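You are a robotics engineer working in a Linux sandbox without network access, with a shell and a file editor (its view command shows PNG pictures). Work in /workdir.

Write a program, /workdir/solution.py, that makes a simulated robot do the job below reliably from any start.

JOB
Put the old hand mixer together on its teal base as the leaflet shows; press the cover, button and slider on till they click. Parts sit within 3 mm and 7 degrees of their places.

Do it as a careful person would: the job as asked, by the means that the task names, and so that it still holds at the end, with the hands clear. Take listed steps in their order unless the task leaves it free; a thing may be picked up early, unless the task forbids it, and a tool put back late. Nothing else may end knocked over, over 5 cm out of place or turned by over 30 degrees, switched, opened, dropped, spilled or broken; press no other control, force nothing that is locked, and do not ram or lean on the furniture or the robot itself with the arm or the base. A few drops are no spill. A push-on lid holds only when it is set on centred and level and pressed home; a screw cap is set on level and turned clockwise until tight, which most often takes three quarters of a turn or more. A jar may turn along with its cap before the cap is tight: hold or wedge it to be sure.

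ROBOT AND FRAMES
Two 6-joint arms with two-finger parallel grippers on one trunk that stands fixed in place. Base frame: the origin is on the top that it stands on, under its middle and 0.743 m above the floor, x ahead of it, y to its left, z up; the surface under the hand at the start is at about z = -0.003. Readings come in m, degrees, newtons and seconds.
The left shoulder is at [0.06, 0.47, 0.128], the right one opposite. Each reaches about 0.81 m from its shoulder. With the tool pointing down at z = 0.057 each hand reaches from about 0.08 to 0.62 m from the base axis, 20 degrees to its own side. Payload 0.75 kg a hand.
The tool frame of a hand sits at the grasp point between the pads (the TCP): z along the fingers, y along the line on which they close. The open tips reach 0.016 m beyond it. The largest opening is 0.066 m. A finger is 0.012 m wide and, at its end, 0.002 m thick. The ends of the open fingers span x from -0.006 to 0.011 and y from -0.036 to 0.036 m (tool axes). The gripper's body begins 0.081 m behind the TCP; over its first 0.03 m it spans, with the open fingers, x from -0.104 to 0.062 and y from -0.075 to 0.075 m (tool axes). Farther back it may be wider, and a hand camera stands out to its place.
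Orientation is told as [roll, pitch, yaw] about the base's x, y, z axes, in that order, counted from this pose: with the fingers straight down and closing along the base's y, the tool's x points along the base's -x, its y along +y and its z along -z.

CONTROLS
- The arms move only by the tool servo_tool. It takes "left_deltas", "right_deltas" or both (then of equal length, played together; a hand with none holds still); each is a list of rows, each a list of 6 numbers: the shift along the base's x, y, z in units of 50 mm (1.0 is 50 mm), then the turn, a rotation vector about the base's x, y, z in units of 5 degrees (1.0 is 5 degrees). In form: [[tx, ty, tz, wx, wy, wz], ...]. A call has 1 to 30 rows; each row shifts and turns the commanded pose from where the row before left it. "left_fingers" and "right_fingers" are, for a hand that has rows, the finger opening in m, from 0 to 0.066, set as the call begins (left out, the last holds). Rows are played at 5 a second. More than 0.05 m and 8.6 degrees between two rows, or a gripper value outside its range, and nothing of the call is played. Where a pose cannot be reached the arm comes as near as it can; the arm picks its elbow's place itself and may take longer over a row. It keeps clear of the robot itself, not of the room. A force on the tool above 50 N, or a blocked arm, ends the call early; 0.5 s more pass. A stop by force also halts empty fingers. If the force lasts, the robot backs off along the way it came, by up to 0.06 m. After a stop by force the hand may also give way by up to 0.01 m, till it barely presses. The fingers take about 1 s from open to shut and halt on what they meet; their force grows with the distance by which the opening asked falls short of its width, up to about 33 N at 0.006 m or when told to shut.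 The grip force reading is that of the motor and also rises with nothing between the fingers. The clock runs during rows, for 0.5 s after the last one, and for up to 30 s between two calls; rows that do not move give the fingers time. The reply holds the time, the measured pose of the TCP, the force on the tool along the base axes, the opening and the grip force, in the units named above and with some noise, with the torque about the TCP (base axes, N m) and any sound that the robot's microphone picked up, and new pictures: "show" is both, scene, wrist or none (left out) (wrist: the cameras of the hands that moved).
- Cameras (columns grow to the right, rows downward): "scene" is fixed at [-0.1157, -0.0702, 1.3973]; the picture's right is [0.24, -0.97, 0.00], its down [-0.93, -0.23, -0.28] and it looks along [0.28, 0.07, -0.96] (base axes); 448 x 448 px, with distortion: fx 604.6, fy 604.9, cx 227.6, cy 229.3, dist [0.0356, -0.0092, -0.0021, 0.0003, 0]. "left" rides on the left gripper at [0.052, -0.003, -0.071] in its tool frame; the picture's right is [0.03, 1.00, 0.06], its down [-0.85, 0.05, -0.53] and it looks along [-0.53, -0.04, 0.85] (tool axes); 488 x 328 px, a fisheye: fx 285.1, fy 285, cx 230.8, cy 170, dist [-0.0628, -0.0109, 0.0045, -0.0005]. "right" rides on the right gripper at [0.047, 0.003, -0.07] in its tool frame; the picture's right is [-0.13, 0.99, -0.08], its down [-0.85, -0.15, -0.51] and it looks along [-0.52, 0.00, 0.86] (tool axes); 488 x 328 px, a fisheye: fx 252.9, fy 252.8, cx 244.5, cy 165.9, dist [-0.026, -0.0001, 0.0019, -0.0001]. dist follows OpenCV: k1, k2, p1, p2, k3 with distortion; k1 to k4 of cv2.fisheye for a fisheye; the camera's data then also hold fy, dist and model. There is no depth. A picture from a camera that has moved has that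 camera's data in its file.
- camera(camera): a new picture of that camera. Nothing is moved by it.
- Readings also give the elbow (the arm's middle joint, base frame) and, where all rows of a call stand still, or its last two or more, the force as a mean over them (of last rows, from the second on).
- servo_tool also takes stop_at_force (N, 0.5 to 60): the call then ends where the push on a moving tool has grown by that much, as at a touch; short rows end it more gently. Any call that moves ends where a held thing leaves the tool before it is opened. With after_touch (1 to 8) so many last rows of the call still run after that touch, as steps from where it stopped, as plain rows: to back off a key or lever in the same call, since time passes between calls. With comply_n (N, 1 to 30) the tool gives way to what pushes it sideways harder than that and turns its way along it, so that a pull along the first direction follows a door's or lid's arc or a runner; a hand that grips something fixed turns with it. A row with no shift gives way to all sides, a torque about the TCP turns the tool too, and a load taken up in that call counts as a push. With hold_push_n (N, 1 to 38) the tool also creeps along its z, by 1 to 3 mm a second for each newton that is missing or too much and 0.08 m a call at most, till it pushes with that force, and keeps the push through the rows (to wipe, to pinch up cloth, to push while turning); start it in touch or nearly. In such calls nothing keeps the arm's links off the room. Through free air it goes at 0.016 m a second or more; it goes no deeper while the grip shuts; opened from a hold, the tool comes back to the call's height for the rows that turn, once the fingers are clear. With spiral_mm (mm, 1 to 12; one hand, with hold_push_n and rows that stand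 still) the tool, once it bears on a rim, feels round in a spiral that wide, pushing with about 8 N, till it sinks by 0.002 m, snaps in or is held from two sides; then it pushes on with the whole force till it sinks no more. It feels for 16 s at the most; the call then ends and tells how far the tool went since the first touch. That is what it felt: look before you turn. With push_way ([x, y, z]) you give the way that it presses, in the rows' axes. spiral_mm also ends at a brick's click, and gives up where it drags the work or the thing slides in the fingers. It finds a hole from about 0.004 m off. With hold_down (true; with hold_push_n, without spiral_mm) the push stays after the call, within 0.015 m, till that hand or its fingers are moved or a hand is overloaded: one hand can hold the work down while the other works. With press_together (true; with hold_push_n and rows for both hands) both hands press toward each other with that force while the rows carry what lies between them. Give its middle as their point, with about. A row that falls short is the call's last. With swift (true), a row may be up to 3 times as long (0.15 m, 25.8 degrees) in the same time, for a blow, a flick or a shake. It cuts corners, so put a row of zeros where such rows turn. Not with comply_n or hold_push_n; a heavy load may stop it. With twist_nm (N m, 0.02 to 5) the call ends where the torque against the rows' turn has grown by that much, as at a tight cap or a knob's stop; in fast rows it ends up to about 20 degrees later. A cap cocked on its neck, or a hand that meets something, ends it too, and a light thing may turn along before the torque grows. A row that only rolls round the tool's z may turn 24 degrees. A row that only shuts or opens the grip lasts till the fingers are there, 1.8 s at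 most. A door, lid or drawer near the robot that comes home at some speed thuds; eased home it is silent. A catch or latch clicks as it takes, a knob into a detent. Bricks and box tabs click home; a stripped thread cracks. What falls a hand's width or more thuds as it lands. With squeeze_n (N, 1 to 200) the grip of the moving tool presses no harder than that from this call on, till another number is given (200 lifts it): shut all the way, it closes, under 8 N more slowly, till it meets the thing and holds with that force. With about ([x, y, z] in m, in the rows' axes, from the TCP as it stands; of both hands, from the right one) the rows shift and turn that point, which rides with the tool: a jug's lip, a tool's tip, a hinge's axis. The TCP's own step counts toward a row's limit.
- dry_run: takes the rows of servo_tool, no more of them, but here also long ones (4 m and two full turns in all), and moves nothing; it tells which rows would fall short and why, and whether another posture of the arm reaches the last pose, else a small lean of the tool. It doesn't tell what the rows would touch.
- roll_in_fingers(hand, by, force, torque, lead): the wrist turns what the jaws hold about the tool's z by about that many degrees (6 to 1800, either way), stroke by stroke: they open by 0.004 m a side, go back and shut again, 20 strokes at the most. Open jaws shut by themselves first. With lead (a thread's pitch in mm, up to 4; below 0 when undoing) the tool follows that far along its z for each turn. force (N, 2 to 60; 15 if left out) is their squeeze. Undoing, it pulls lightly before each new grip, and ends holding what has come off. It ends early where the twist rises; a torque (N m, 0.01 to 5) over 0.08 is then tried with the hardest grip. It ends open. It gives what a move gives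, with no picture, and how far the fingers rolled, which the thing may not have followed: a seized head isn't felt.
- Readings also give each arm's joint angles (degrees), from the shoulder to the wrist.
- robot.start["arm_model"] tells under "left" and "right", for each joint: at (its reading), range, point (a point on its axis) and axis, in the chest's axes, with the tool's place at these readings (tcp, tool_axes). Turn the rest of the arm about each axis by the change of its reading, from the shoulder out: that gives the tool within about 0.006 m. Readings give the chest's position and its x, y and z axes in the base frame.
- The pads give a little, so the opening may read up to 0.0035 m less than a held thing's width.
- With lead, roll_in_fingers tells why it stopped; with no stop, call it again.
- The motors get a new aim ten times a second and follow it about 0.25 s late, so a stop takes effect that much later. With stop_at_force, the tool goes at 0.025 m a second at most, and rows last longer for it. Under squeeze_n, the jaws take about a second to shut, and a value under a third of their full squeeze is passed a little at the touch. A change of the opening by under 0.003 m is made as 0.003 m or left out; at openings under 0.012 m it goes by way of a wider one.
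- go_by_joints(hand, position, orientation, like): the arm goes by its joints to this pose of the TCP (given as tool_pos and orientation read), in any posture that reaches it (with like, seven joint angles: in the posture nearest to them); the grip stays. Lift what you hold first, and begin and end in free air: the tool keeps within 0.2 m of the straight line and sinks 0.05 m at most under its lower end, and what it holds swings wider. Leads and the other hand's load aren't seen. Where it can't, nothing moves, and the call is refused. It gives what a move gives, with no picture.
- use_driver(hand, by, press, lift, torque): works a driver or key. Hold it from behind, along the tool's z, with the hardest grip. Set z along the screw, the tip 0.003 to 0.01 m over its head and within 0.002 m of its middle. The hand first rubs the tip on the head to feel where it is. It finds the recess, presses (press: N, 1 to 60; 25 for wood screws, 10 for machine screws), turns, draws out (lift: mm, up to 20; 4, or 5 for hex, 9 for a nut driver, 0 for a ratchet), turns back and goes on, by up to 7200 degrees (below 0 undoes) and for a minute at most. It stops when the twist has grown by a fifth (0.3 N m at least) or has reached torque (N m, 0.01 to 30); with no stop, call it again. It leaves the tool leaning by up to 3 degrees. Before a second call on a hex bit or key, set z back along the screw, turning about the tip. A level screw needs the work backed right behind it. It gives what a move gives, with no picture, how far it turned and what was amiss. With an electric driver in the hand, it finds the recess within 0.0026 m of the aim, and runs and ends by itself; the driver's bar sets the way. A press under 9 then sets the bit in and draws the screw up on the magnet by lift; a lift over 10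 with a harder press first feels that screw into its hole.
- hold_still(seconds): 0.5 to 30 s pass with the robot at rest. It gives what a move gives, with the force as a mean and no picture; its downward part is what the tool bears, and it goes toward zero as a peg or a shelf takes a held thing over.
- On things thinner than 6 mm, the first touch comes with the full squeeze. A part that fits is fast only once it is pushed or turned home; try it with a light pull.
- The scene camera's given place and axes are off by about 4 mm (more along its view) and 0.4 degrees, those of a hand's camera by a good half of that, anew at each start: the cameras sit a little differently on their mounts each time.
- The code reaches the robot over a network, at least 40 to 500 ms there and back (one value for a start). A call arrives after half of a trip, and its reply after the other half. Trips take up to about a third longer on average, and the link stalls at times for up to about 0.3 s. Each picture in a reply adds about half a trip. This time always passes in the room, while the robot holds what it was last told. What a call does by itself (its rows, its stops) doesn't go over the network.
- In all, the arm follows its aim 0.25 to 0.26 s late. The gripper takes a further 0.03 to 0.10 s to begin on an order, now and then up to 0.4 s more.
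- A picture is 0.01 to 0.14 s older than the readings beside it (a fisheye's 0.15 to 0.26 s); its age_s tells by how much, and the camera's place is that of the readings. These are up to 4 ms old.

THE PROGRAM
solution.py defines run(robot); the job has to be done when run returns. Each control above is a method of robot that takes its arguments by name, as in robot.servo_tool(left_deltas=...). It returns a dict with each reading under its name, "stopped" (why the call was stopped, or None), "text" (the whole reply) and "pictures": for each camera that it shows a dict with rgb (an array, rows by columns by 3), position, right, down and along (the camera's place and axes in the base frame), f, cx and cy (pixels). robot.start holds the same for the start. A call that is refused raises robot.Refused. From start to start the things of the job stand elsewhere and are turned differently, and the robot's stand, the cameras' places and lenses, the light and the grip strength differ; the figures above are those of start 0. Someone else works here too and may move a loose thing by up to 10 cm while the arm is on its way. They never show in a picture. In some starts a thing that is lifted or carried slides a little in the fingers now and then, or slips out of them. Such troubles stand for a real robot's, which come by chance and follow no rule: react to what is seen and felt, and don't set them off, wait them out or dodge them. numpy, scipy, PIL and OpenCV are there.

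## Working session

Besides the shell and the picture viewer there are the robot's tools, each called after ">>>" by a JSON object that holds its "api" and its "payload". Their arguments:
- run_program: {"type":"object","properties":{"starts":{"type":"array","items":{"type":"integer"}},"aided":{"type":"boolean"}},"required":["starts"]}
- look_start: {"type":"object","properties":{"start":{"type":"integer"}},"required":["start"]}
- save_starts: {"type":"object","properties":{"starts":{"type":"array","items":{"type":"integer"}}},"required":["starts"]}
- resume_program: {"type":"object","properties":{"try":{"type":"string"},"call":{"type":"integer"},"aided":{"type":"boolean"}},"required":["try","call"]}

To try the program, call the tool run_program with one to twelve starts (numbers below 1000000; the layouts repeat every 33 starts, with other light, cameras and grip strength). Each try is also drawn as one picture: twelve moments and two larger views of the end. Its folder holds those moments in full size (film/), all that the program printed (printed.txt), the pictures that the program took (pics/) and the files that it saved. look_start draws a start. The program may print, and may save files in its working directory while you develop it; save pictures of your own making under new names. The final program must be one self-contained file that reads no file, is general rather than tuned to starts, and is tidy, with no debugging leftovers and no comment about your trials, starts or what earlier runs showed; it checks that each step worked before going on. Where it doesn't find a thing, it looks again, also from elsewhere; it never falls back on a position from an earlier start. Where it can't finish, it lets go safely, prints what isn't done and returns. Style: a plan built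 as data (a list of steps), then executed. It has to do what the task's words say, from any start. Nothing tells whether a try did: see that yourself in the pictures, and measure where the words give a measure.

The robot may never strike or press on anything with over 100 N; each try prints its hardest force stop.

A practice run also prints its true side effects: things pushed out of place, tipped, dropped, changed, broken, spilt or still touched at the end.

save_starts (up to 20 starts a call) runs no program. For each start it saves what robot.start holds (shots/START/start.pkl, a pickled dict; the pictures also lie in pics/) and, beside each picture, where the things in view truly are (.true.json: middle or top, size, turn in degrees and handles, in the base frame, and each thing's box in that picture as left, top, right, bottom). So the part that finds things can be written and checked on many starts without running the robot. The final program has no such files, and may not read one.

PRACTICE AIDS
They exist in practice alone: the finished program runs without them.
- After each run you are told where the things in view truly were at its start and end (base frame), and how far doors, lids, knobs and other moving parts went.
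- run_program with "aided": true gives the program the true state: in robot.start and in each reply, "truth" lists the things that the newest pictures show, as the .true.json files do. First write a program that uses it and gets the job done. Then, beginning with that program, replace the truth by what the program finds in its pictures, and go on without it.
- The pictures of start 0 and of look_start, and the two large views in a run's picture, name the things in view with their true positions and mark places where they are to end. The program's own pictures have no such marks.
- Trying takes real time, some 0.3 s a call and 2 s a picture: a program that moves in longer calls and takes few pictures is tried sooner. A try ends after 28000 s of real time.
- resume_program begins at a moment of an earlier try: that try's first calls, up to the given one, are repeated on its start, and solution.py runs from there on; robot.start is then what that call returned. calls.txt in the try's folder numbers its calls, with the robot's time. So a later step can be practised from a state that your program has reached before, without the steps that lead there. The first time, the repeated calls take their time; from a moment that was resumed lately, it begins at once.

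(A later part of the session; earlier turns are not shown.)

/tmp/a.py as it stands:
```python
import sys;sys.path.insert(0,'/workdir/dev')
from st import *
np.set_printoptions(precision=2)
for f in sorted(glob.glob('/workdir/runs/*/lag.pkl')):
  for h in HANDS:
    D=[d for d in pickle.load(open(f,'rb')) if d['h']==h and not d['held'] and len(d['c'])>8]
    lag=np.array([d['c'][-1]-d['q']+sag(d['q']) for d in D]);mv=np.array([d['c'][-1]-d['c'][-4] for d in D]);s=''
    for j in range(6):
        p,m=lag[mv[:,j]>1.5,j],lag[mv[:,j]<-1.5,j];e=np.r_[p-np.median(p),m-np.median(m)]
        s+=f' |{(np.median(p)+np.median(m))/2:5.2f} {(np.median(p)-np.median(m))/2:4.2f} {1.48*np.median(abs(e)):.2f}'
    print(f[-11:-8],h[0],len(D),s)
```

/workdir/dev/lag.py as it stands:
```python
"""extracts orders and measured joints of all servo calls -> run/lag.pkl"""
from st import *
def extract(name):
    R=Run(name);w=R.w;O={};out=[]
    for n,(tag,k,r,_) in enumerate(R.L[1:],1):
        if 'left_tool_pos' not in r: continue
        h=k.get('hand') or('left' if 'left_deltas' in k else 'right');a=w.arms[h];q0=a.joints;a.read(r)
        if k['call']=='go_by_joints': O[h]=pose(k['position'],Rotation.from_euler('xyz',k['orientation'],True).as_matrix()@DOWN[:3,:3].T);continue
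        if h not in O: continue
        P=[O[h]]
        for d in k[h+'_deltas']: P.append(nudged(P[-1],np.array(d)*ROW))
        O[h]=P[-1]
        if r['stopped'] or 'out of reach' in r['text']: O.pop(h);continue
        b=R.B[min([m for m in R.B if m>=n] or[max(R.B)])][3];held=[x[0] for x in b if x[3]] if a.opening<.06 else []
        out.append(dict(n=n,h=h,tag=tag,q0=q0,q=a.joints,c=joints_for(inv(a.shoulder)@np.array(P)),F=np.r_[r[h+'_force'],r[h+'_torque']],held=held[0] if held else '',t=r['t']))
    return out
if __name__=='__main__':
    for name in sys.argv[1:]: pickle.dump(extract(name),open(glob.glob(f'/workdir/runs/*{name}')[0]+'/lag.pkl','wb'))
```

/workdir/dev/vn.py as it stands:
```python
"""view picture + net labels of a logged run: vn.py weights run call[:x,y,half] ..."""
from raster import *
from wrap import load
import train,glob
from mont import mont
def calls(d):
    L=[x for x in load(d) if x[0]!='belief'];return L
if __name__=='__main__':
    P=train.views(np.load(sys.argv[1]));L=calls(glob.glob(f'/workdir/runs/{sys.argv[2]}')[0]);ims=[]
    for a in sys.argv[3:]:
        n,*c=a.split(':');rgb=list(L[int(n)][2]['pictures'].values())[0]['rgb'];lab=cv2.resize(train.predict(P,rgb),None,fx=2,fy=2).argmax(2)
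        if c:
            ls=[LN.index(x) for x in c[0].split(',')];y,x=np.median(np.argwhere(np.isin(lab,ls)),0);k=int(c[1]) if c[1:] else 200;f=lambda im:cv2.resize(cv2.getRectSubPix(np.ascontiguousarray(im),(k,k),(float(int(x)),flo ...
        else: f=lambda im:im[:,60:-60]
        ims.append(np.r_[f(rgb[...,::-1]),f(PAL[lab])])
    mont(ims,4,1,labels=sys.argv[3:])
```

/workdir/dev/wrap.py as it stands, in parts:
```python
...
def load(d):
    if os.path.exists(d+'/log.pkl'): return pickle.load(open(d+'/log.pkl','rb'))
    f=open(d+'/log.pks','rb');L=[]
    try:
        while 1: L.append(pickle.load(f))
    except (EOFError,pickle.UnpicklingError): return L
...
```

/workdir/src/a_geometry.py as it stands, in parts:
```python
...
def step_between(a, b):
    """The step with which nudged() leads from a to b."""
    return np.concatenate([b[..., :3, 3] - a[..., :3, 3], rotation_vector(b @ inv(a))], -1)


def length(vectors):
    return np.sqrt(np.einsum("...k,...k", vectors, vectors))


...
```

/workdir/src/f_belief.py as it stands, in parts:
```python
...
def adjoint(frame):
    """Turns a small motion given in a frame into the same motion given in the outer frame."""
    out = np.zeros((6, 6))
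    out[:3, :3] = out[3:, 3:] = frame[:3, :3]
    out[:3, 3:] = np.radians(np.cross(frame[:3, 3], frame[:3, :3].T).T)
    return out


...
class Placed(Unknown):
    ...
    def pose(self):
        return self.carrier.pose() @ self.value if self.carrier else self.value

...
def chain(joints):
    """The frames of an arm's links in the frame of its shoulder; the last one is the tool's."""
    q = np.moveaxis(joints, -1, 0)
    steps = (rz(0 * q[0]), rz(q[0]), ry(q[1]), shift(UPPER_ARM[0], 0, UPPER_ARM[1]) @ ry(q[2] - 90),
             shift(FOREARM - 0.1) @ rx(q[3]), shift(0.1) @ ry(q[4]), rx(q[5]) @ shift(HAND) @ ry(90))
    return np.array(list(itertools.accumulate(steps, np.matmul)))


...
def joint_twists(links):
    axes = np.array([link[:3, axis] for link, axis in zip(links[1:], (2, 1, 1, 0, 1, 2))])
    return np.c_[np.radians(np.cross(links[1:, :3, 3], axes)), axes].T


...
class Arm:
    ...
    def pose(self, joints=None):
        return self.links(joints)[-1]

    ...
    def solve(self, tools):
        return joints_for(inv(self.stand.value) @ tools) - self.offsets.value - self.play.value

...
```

```bash
cd /workdir && python3 dev/lag.py 020_start145 020_start144 020_start134 020_start132; python3 /tmp/a.py 2>&1 | tail -9
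```

```text
132 l 54  | 0.05 0.34 0.14 |-0.02 0.64 0.17 |-0.00 0.50 0.24 |-0.11 0.27 0.17 |-0.11 0.13 0.27 | 0.07 0.29 0.25
132 r 38  |-0.02 0.41 0.15 | 0.10 0.53 0.19 |-0.03 0.40 0.12 |-0.05 0.26 0.20 |-0.16 0.16 0.24 | 0.03 0.39 0.26
134 l 69  | 0.10 0.30 0.26 |-0.13 0.48 0.18 | 0.23 0.38 0.53 |-0.16 0.30 0.32 | 0.02 0.13 0.27 | 0.48 0.36 0.69
134 r 98  |-0.01 0.30 0.12 | 0.20 0.47 0.28 |-0.29 0.43 0.31 | 0.01 0.23 0.26 | 0.24 0.30 0.30 | 0.26 0.35 0.30
144 l 126  |-0.04 0.35 0.23 | 0.03 0.52 0.24 | 0.04 0.48 0.38 |-0.07 0.31 0.20 | 0.03 0.16 0.21 |-0.01 0.36 0.24
144 r 117  |-0.00 0.30 0.16 |-0.02 0.47 0.23 | 0.02 0.32 0.29 | 0.11 0.26 0.35 | 0.02 0.23 0.30 |-0.13 0.21 0.50
145 l 59  | 0.09 0.31 0.09 |-0.13 0.46 0.15 | 0.54 0.10 0.42 |-0.08 0.34 0.21 |-0.06 -0.00 0.28 | 0.05 0.35 0.32
145 r 38  |-0.09 0.47 0.16 | 0.00 0.66 0.23 | 0.52 0.46 0.45 | 0.25 0.47 0.62 |-0.45 -0.18 0.15 |-0.01 0.54 0.41
```

```bash
cd /workdir && cat > /tmp/a.py <<'E'
import sys;sys.path.insert(0,'/workdir/dev')
from st import *
np.set_printoptions(precision=2)
def jac(q): l=chain(q);return adjoint(pose(-l[-1,:3,3]))@joint_twists(l)
ALL=[]
for f in sorted(glob.glob('/workdir/runs/*/lag.pkl')):
  for h in HANDS:
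    D=[d for d in pickle.load(open(f,'rb')) if d['h']==h]
    for d in D:
        J=jac(d['q']);d['J']=J;d['tau']=np.r_[np.degrees(J[:3]),J[3:]].T@d['F'];d['lag']=d['c'][-1]-d['q']+sag(d['q']);d['run']=f[-11:-8]+h[0]
    T=np.array([d['tau'] for d in D]);Lg=np.array([d['lag'] for d in D]);ALL+=D
    if __name__=='__main__':print(d['run'],len(D),'slope',np.array([np.polyfit(T[:,j],Lg[:,j],1)[0] for j in range(6)]),'tau sd',T.std(0))
G=-np.array([.47,.47,.47,.5,.5,5.5])
for d in ALL: d['e']=d['J']@(d['lag']-G*d['tau'])/U
if __name__=='__main__':
  for run,a,b in(('144r',110,136),('134l',896,902),('134l',919,925)):
    for d in ALL:
      if d['run']==run and a<=d['n']<=b: print(d['n'],'e',d['e'],'last',(d['J']@(d['c'][-1]-d['c'][-2])/U).round(1),'tq',(G*d['tau'])[:5])
E
python3 /tmp/a.py 2>&1 | sed -E 's/ +/ /g;s/\[ /[/g;s/0\./\./g' | head -44
```

```text
132l 192 slope [-.18 -.36 -.37 -.5 .02 -4.84] tau sd [.32 .9 1.18 .22 .72 .05]
132r 115 slope [-.16 -.33 -.3 -.5 .06 -5.11] tau sd [.38 1.17 1.14 .19 .78 .06]
134l 457 slope [-.29 -.24 -.32 -.53 .11 -4.74] tau sd [.32 1.44 1.44 .17 .94 .04]
134r 418 slope [-.21 -.31 -.33 -.53 . -4.62] tau sd [.36 1.52 1.26 .2 .72 .06]
144l 248 slope [-.16 -.38 -.36 -.53 .02 -5. ] tau sd [.33 .7 1.02 .17 .6 .06]
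144r 319 slope [-.71 -.3 -.14 -.58 -.09 -3.05] tau sd [1.14 3.05 1.76 .19 .92 .12]
145l 187 slope [-.19 -.32 -.29 -.95 -.08 -5.12] tau sd [.36 1.15 1.14 .2 .69 .05]
145r 219 slope [-.38 -.39 -.22 -1.16 .14 -4.3 ] tau sd [.3 2.06 1.42 .15 .89 .05]
110 e [-5.96 -4.93 -13.54 -2.49 1.09 .94] last [. . . . . .] tq [-.01 -.44 -.84 .03 -.76]
112 e [1.1 3.39 1.43 1.83 -.82 -.01] last [-. -.4 -2. .1 -. . ] tq [-.11 .22 .8 -.07 .78]
120 e [-4.39 -5.73 -14.01 -3.08 1. .87] last [-.2 .1 -.4 -.2 . . ] tq [.23 -.49 -.9 .11 -.74]
121 e [-6.92 -4.63 -1.89 -2.23 .84 1.14] last [-.4 -. -.6 -.2 . .1] tq [-.11 -.11 -.64 -.06 -.71]
122 e [-2.26 -.36 .75 -.31 -.06 .96] last [-1.2 -.5 -3.1 -.4 .1 .2] tq [.11 .44 .49 .01 .27]
123 e [.69 -1.86 -3.9 -.52 .12 .34] last [.2 -.7 .3 -.2 . .1] tq [-.05 -.35 -.14 -.02 .06]
124 e [-4.31 4.67 7.16 1.13 -.47 1.44] last [-.3 -.3 -.3 -.1 -. .1] tq [-.19 .27 .7 -.06 .64]
125 e [1.5 .98 4.07 .39 -.15 .05] last [.9 -.7 -.5 -.2 . -.1] tq [-.05 .22 .42 -.07 .34]
126 e [-1.86 4.1 18.44 1.84 -.88 .73] last [-.1 -.1 -.6 -. . -. ] tq [.21 2.48 1.34 .04 -.09]
129 e [.94 4.68 1.14 1.77 -.71 .43] last [. .1 1.1 .1 -. . ] tq [.03 . .73 .02 .85]
130 e [-8.44 -4.35 -13.98 -3.1 1.28 1.19] last [-.8 -.2 -. -.3 .2 .1] tq [-.25 -.41 -.93 -.09 -.85]
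131 e [-3.43 -7.03 -15.61 -3.1 1.33 .55] last [.5 -.4 -1. -.3 . -.1] tq [-.21 -.55 -1. -.03 -.83]
132 e [-6.3 -6.03 -13. -2.76 1.13 .74] last [-.3 -.2 -.8 -.2 .1 .1] tq [.02 -.43 -.92 . -.83]
133 e [4.43 3.68 13.15 2.11 -.9 -.12] last [.1 -.6 -.3 -.1 . . ] tq [.12 .31 .98 .02 .98]
134 e [-3.85 2.81 3.06 .4 -.14 .55] last [-.5 -. .6 -. . -. ] tq [.06 -.52 -.08 .06 .27]
135 e [-6.82 -1.55 -8.25 -1.63 .75 .94] last [-.2 . .1 -. . -. ] tq [-.07 -.21 -.4 -.02 -.36]
136 e [-3.89 -.73 -4.52 -1.11 .33 .58] last [-.2 . -.5 -. . . ] tq [.09 .04 .11 .05 .1 ]
896 e [1.34 -4.06 1.58 -2.75 -1.4 -.97] last [-.5 .2 -1.8 -.1 -. -.1] tq [-.05 .2 1.06 -.04 1.04]
897 e [2.06 -3.26 1.58 -2.53 -1.37 -.71] last [. -.1 .2 -.1 -.1 -.1] tq [.09 .21 1.04 .07 1. ]
898 e [1.58 -2.69 11.53 -2.5 -1.17 -.67] last [-. -.3 .2 -.2 -.1 . ] tq [.11 .33 .97 .03 .86]
899 e [-.37 2.07 .7 -.85 -.13 -.32] last [-.1 -.4 .2 -.2 -.1 -.1] tq [. -.34 .01 -.01 .24]
900 e [2.76 -1.52 9.33 -2.2 -1.19 -.48] last [-. -.4 .1 -.2 -.1 -. ] tq [-.09 .17 .83 -.04 .78]
901 e [2.44 -.21 6.86 -1.72 -.8 -.5 ] last [-.3 -.8 -. -.3 -.1 -.1] tq [-.16 -.08 .62 -.08 .73]
902 e [.42 -1.68 7.61 -2.25 -.98 -.78] last [.1 -.1 -.5 -. -. -. ] tq [.13 .49 .9 .06 .68]
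919 e [.04 -1.37 6.03 -1.86 -.61 -.75] last [-.5 -.4 -3.5 .1 .1 -.1] tq [-.09 .32 .83 -.06 .71]
920 e [-.28 6.7 -6.97 .88 .52 -.41] last [.4 -.4 -3.2 . .1 -. ] tq [.02 .3 -.15 . -.34]
921 e [-2.52 -1. 6.06 -1.36 -.87 -.85] last [.1 -.6 .7 -.2 -.2 -. ] tq [.05 -.25 .25 . .43]
922 e [.1 .33 5.11 -1.4 -.89 -.49] last [.2 -.7 .7 -.2 -.2 -. ] tq [-.25 -.29 .12 -.08 .29]
923 e [1.87 -2.86 11.62 -2.37 -1.34 -.74] last [.3 -.9 .7 -.3 -.2 -. ] tq [-.24 .32 1.01 -.13 .9 ]
924 e [-4.89 6.86 -17.46 2.1 1.31 -.71] last [.2 -1. -. -.2 -.1 -.1] tq [-.13 -.62 -1.06 -.03 -.8 ]
925 e [2.34 -3.2 12.98 -2.52 -1.36 -.89] last [-.1 .1 -.5 . -. -. ] tq [-.14 .37 1.1 -.08 .95]
```

```bash
cd /workdir && cat > dev/ik1.py <<'E'
from st import *
np.set_printoptions(precision=2)
F0=np.array([.33,.52,.42,.28,.15,.33])
def jacs(q):
    l=chain(q);ax=np.stack([l[i+1][...,:3,a] for i,a in enumerate((2,1,1,0,1,2))],-2);p=np.moveaxis(l[1:,...,:3,3],0,-2)
    return l[-1],np.concatenate([np.cross(ax,l[-1][...,None,:3,3]-p),ax],-1).swapaxes(-1,-2)
S=[]
for f in sorted(glob.glob('/workdir/runs/*/lag.pkl')):
  for h in HANDS:
    D=[d for d in pickle.load(open(f,'rb')) if d['h']==h];hist=np.zeros((0,6))
    for d in D:
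        hist=np.r_[hist,d['c'][1:]][-12:];d['hist']=hist;d['run']=f[-11:-8]+h[0]
        if len(hist)==12 and d['held'] not in('motor','cover','base') and d['n']<(110 if '144' in f else 400): S.append(d)
H=np.array([d['hist'] for d in S]);Q=np.array([d['q'] for d in S]);Q0=np.array([d['q0'] for d in S]);N=np.array([len(d['c'])-1 for d in S]);RUN=np.array([d['run'] for d in S]);T=chain(H)[-1];SG=sag(H)
def aims(lam,w,tp,tr,gain=1):
    q=H[:,0].copy();out=[q.copy()];W=np.array([1,1,1,w,w,w])
    for k in range(1,12):
        act=np.arange(len(q))
        for it in range(12):
            P,J=jacs(q[act]);e=step_between(P,T[act,k]);e[:,3:]=np.radians(e[:,3:]);go=(length(e[:,:3])>tp)|(length(e[:,3:])>tr);act=act[go]
            if not len(act): break
            J=J[go]*W[:,None];q[act]+=gain*np.degrees(J.swapaxes(1,2)@np.linalg.solve(J@J.swapaxes(1,2)+lam**2*np.eye(6),(e[go]*W)[...,None]))[...,0]
        out.append(q.copy())
    return np.stack(out,1)
def resid(A,f=F0):
    q=A[:,0]+SG[:,0]
    for k in range(1,12):
        q=np.where((N==12-k)[:,None],Q0,q);q=np.clip(q,A[:,k]+SG[:,k]-f,A[:,k]+SG[:,k]+f)
    r=Q-q
    for x in set(RUN): r[RUN==x]-=np.median(r[RUN==x],0)
    return r
def rep(r): return np.minimum(abs(r),.6).mean(0)
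if __name__=='__main__':
    r=resid(H);print(len(S),'exact',rep(r),rep(r).sum(),'short',rep(r[N<6]),'long',rep(r[N>11]))
    res=[(rep(resid(aims(*p))).sum(),p) for p in itertools.product((.01,.03,.06),(.2,.4,1),(.0005,.001,.002),(.005,.01,.02))]
    for s,p in sorted(res)[:6]: print(round(s,3),p,rep(resid(aims(*p))))
    e=np.einsum('nij,nj->ni',jacs(Q)[1],np.radians(r))/np.r_[[MM]*3,[np.radians(1)]*3];print('cart',np.median(abs(e),0)*1.48);print(np.corrcoef(np.clip(r,-.8,.8).T))
E
python3 dev/ik1.py | head -20
```

```text
689 exact [0.08 0.22 0.2  0.15 0.21 0.16] 1.010637065785913 short [0.05 0.22 0.21 0.1  0.2  0.11] long [0.13 0.19 0.18 0.24 0.25 0.25]
0.985 (0.03, 0.4, 0.001, 0.02) [0.08 0.21 0.19 0.15 0.21 0.16]
0.985 (0.03, 1, 0.001, 0.02) [0.08 0.21 0.19 0.15 0.21 0.16]
0.987 (0.01, 0.2, 0.001, 0.02) [0.08 0.21 0.19 0.15 0.21 0.16]
0.987 (0.01, 0.4, 0.001, 0.02) [0.08 0.21 0.19 0.15 0.21 0.16]
0.987 (0.01, 1, 0.001, 0.02) [0.08 0.21 0.19 0.15 0.21 0.16]
0.988 (0.01, 0.4, 0.001, 0.005) [0.08 0.21 0.19 0.15 0.21 0.16]
cart [0.79 0.79 1.58 0.3  0.21 0.14]
[[ 1.    0.05 -0.07 -0.12  0.06  0.34]
 [ 0.05  1.   -0.53  0.07  0.38  0.02]
 [-0.07 -0.53  1.   -0.01 -0.64 -0.07]
 [-0.12  0.07 -0.01  1.    0.08 -0.5 ]
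 [ 0.06  0.38 -0.64  0.08  1.   -0.04]
 [ 0.34  0.02 -0.07 -0.5  -0.04  1.  ]]
```

```bash
cd /workdir && wc -l src/*.py dev/*.py && tail -3 /tmp/tr.txt && ps aux | grep train.py | head -3
```

```text
   100 src/a_geometry.py
    92 src/b_shapes.py
    84 src/c_view.py
   130 src/d_parts.py
    46 src/e_net.py
   235 src/f_belief.py
    98 src/g_world.py
   110 src/h_space.py
   137 src/i_motion.py
   272 src/j_choice.py
   272 src/k_sight.py
   207 src/l_skills.py
   199 src/m_plan.py
    54 src/z_weights.py
    33 dev/aid.py
    18 dev/armgeo.py
   100 dev/autolabel.py
     3 dev/crops.py
    46 dev/dimfit.py
     8 dev/ed.py
    54 dev/exp_asm.py
    37 dev/exp_scan.py
    70 dev/exp_top.py
   127 dev/fit0.py
    37 dev/ik1.py
    42 dev/label.py
    18 dev/lag.py
   117 dev/lib0.py
    25 dev/man1.py
    72 dev/models.py
     8 dev/mv.py
     8 dev/pack.py
    16 dev/plot.py
    38 dev/raster.py
    14 dev/show.py
    25 dev/st.py
   145 dev/synth.py
    14 dev/t1.py
    12 dev/t10.py
    12 dev/t11.py
    20 dev/t12.py
    21 dev/t13.py
    24 dev/t14.py
    17 dev/t15.py
    27 dev/t16.py
    39 dev/t2.py
    30 dev/t3.py
    22 dev/t4.py
    13 dev/t5.py
    17 dev/t6.py
    13 dev/t7.py
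    26 dev/t8.py
    18 dev/t9.py
   122 dev/train.py
     9 dev/viewnet.py
     8 dev/vl.py
    16 dev/vn.py
    81 dev/wrap.py
  3658 total
1000 [0.716 0.454] 154
2000 [0.743 0.444] 310
3000 [0.741 0.438] 468
```

```bash
cd /workdir && cat src/a_geometry.py src/b_shapes.py src/c_view.py
```

```text
import base64
import contextlib
import io
import itertools
import zlib
from collections import namedtuple

import cv2
import numpy as np
from scipy.ndimage import map_coordinates
from scipy.sparse import csr_matrix
from scipy.sparse.csgraph import dijkstra
from scipy.spatial import cKDTree
from scipy.spatial.transform import Rotation

MM = 1e-3
UP = np.array([0.0, 0.0, 1.0])
HANDS = ("left", "right")
OTHER = {"left": "right", "right": "left"}
SIDE = {"left": 1, "right": -1}


# ---------------------------------------------------------------- poses (4 x 4, metres, degrees)

def pose(at=(0, 0, 0), axes=np.eye(3)):
    out = np.zeros(np.broadcast_shapes(np.shape(at)[:-1], np.shape(axes)[:-2]) + (4, 4))
    out[..., :3, 3], out[..., :3, :3], out[..., 3, 3] = at, axes, 1
    return out


def shift(x=0.0, y=0.0, z=0.0):
    return pose(np.stack(np.broadcast_arrays(x, y, z), -1))


def plane_turn(i, j, degrees):
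    out = np.zeros(np.shape(degrees) + (4, 4)) + np.eye(4)
    out[..., i, i] = out[..., j, j] = np.cos(np.radians(degrees))
    out[..., j, i] = np.sin(np.radians(degrees))
    out[..., i, j] = -out[..., j, i]
    return out


def rx(degrees):
    return plane_turn(1, 2, degrees)


def ry(degrees):
    return plane_turn(2, 0, degrees)


def rz(degrees):
    return plane_turn(0, 1, degrees)


def rotation(vector):
    return cv2.Rodrigues(np.radians(np.asarray(vector, float)))[0]


def rotation_vector(matrix):
    return Rotation.from_matrix(matrix[..., :3, :3]).as_rotvec(degrees=True)


def inv(frame):
    return np.linalg.inv(frame)


def apply(frame, points):
    origin = frame[..., :3, 3] if np.ndim(points) == 1 else frame[..., None, :3, 3]
    return np.asarray(points) @ frame[..., :3, :3].swapaxes(-1, -2) + origin


def nudged(frame, step):
    """The pose shifted by step[:3] and turned about its own origin by step[3:], in outer axes."""
    return pose(frame[:3, 3] + step[:3], rotation(step[3:]) @ frame[:3, :3])


def step_between(a, b):
    """The step with which nudged() leads from a to b."""
    return np.concatenate([b[..., :3, 3] - a[..., :3, 3], rotation_vector(b @ inv(a))], -1)


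def length(vectors):
    return np.sqrt(np.einsum("...k,...k", vectors, vectors))


def unit(vectors):
    return vectors / (length(vectors)[..., None] + 1e-15)


def angle(a, b):
    return np.degrees(np.arccos(np.clip((unit(a) * unit(b)).sum(-1), -1, 1)))


def bearing(x, y):
    return np.degrees(np.arctan2(y, x))


def swing(a, b):
    """The shortest rotation that takes direction a to direction b."""
    return rotation(unit(np.cross(a, b) + [1e-12, 0, 0]) * angle(a, b))
from a_geometry import *

# ---------------------------------------------------------------- shapes of the things (mm)

LABELS = 40
(ROOM, PINE, ROBOT, HOLE, SHELL, TRAY, RIM, BRASS, CAN, CAN_TOP, BLOCK, LEVER, CONTACTS, WHEEL, PIN,
 SPINDLE, STACK, COIL, SHAFT, FAN, PLATE, POST, WIRE, CUP, STEM, HOOD, LINING, HANDLE, KNOB, SLIDE,
 CARD, HUB, KNOB_TOP, SLIDE_TOP, BORE, BRIM, STACK_TOP, BLOCK_TOP, PLATE_SIDE, CUP_TOP) = range(LABELS)


def circle(radius, z, x=0.0, y=0.0, corners=20):
    turn = np.arange(corners) * 2 * np.pi / corners
    radius = radius * (1 + (np.pi / corners) ** 2 / 3)
    return np.c_[x + radius * np.cos(turn), y + radius * np.sin(turn), np.full(corners, z)]


def oblong(half_x, half_y, z, radius=0.0, x=0.0, y=0.0, arc=1):
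    """A rectangle whose corners are rounded with `arc` points each."""
    turn = np.radians((np.arange(4)[:, None] + np.linspace(0, 1, arc)) * 90).ravel()
    signs = np.repeat([(1, 1), (-1, 1), (-1, -1), (1, -1)], arc, axis=0)
    flat = signs * (half_x - radius, half_y - radius) + radius * np.c_[np.cos(turn), np.sin(turn)]
    return np.c_[flat + (x, y), np.full(4 * arc, z)]


def lathe(profile, labels, x=0.0, y=0.0, corners=20):
    """A skin: rings, listed from the underside outward, up and inward, and the bands' labels."""
    return np.array([circle(radius, z, x, y, corners) for radius, z in profile]), labels


def prism(profile, labels, x=0.0, y=0.0):
    return np.array([oblong(half_x, half_y, z, 0, x, y) for half_x, half_y, z in profile]), labels


def box(half_x, half_y, low, high, label, x=0.0, y=0.0):
    return prism([(0, 0, low), (half_x, half_y, low), (half_x, half_y, high), (0, 0, high)], label, x, y)


def block(x, y, z, label=ROBOT):
    return box(np.ptp(x) / 2, np.ptp(y) / 2, *z, label, np.mean(x), np.mean(y))


def casing(profile, labels, corner=22):
    """A skin with the mixer's outline; the profile is (inset, z), an inset of None the middle."""
    return np.array([oblong(0, 0, z, arc=6) if inset is None else
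                     oblong(90 - inset, 40 - inset, z, corner - inset, arc=6) for inset, z in profile]), labels


def moved(frame, skin):
    return apply(frame, skin[0]), skin[1]


class Shape:
    """Labelled triangles and the edges between them, built from skins."""

    def __init__(self, *skins):
        points, faces, labels, edges, flanks, borders = [], [], [], [], [], []
        for rings, bands in skins:
            index = sum(map(len, points)) + np.arange(rings[..., 0].size).reshape(rings.shape[:2])
            after, ahead = np.roll(index, -1, 1), np.roll(rings, -1, 1)
            normal = unit(np.cross(ahead[1:] - rings[:-1], rings[1:] - ahead[:-1]))
            padded = np.concatenate([-normal[:1], normal, -normal[-1:]])
            bands = np.repeat(np.broadcast_to(bands, len(normal))[:, None], rings.shape[1], 1)
            points.append(rings.reshape(-1, 3) * MM)
            for corners in ((index[:-1], after[:-1], after[1:]), (index[:-1], after[1:], index[1:])):
                faces.append(np.stack(corners, -1).reshape(-1, 3))
                labels.append(bands.ravel())
            edges += [np.stack(ends, -1).reshape(-1, 2) for ends in ((index, after), (index[:-1], index[1:]))]
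            flanks += [np.stack(pair, -2).reshape(-1, 2, 3)
                       for pair in ((padded[:-1], padded[1:]), (np.roll(normal, 1, 1), normal))]
            borders += [np.diff(bands, axis=0, prepend=-1, append=-1).ravel() != 0, np.zeros(bands.size, bool)]
        self.points = np.concatenate(points)
        faces, labels, edges, flanks, borders = map(np.concatenate, (faces, labels, edges, flanks, borders))
        a, b, c = self.points[faces].transpose(1, 0, 2)
        area = np.cross(b - a, c - a) / 2
        real = length(area) > 1e-12
        self.faces, self.labels, self.normals, self.areas = faces[real], labels[real], unit(area[real]), length(area[real])
        real = length(self.points[edges[:, 0]] - self.points[edges[:, 1]]) > 1e-5
        self.edges, self.flanks = edges[real], flanks[real]
        self.marked = borders[real]
        self.middle = (self.points.min(0) + self.points.max(0)) / 2
        self.radius = length(self.points - self.middle).max()
        self.own = np.setdiff1d(self.labels, (ROOM, HOLE))
        self.clouds = {}

    def cloud(self, spacing):
        """Points spread over the surface."""
        if spacing not in self.clouds:
            dice = np.random.default_rng(0)
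            faces = dice.choice(self.faces, int(8 * self.areas.sum() / spacing ** 2), p=self.areas / self.areas.sum())
            points = np.r_[self.points, np.einsum("nc,nck->nk", dice.dirichlet([1] * 3, len(faces)), self.points[faces])]
            self.clouds[spacing] = points[np.unique(np.round(points / spacing) @ [1, 1e3, 1e6], return_index=True)[1]]
        return self.clouds[spacing]
from b_shapes import *

# ---------------------------------------------------------------- cameras and what they would see

class Lens:
    """Maps points in the frame of a fisheye camera to its pixels."""

    def __init__(self, picture):
        self.focal = np.array([picture["f"], picture["fy"]])
        self.centre = np.array([picture["cx"], picture["cy"]])
        self.bend = [*picture["dist"][3::-1], 1]
        self.size = np.array(picture["rgb"].shape[1::-1])

    def pixels(self, points):
        across = length(points[..., :2]) + 1e-12
        off = np.arctan2(across, points[..., 2])
        bent = off * np.polyval(self.bend, np.minimum(off, 1.3) ** 2)
        return points[..., :2] * (bent / across)[..., None] * self.focal + self.centre

    def rays(self, pixels):
        flat = (np.asarray(pixels, float) - self.centre) / self.focal
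        for _ in range(8):
            off = length(flat)[..., None]
            rays = np.concatenate([flat * np.sinc(off / np.pi), np.cos(off)], -1)
            flat = flat + (pixels - self.pixels(rays)) / self.focal
        return rays

    def shows(self, points, margin=3):
        pixels = self.pixels(points)
        inside = ((pixels > margin) & (pixels < self.size - 1 - margin)).all(-1)
        return inside & (length(pixels - self.centre) < 250 - margin) & (points[..., 2] > 0.005)


def cast(bodies, rays):
    """For unit rays from the origin to shapes with their frames: how far each gets, and the number,
    the label and the normal of what it meets."""
    nearness, which = np.full(len(rays), 0.01), np.full(len(rays), -1)
    label, normal = np.full(len(rays), ROOM), np.zeros((len(rays), 3))
    for number, (shape, frame) in enumerate(bodies):
        middle = apply(frame, shape.middle)
        close = np.flatnonzero(middle @ middle - np.maximum(rays @ middle, 0) ** 2 < (1.05 * shape.radius) ** 2)
        if not len(close):
            continue
        points, normals = apply(frame, shape.points), unit(shape.normals @ frame[:3, :3].T)
        front = np.flatnonzero((points[shape.faces[:, 0]] * normals).sum(1) < -1e-5)
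        if not len(front) or points[:, 2].max() < 0:
            continue
        corners = points[shape.faces[front].T]
        sides = np.cross(corners, corners[[1, 2, 0]])
        sides = sides.transpose(0, 2, 1) / (sides[0] * corners[2]).sum(1)
        u, v, w = rays[close].astype(np.float32) @ sides.astype(np.float32, order="C")
        hits = (u + v + w) * (np.minimum(np.minimum(u, v), w) > -1e-3)
        face = hits.argmax(1)
        best = hits[np.arange(len(close)), face]
        nearer = best > nearness[close]
        close, face = close[nearer], front[face[nearer]]
        nearness[close], which[close], label[close], normal[close] = best[nearer], number, shape.labels[face], normals[face]
    return 1 / nearness, which, label, normal


def outline(bodies, lens, spacing=3.0, most=500):
    """Points on the visible edges of the first shape (in its own frame), their directions along the edges,
    the labels to either side of them in the picture, and which of these are the shape's own."""
    shape, frame = bodies[0]
    start, end = shape.points[shape.edges].transpose(1, 0, 2)
    eye = np.linalg.solve(frame[:3, :3], -frame[:3, 3])
    facing = np.einsum("efk,ek->ef", shape.flanks, eye - start) > 0
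    drawn = (facing[:, 0] != facing[:, 1]) | (facing[:, 0] & shape.marked)
    start, end = start[drawn], end[drawn]
    seen = length(unit(start - eye) - unit(end - eye)) * lens.focal[0]
    total = np.cumsum(seen)
    along = np.arange(spacing / 2, seen.sum(), max(spacing, seen.sum() / most))
    edge = np.searchsorted(total, along)
    points = end[edge] + (start - end)[edge] * ((total[edge] - along) / seen[edge])[:, None]
    inside = lens.shows(apply(frame, points))
    points, tangents = points[inside], unit(end - start)[edge][inside]
    spot = apply(frame, points)
    rays, distance = unit(spot), length(spot)
    aside = unit(np.cross(rays, tangents @ frame[:3, :3].T)) / lens.focal[0]
    rays = np.stack([rays - 0.2 * aside, rays + 0.2 * aside])
    depth, which, label, normal = (np.stack(np.split(found, 2)) for found in cast(bodies, rays.reshape(-1, 3)))
    touching = (which == 0) & (abs(((rays * depth[..., None] - spot) * normal).sum(2)) < 0.3 * MM)
    keep = (touching | (depth > distance - MM)).all(0) & touching.any(0) & (label[0] != label[1])
    return points[keep], tangents[keep], label.T[keep], (which == 0).T[keep]
```

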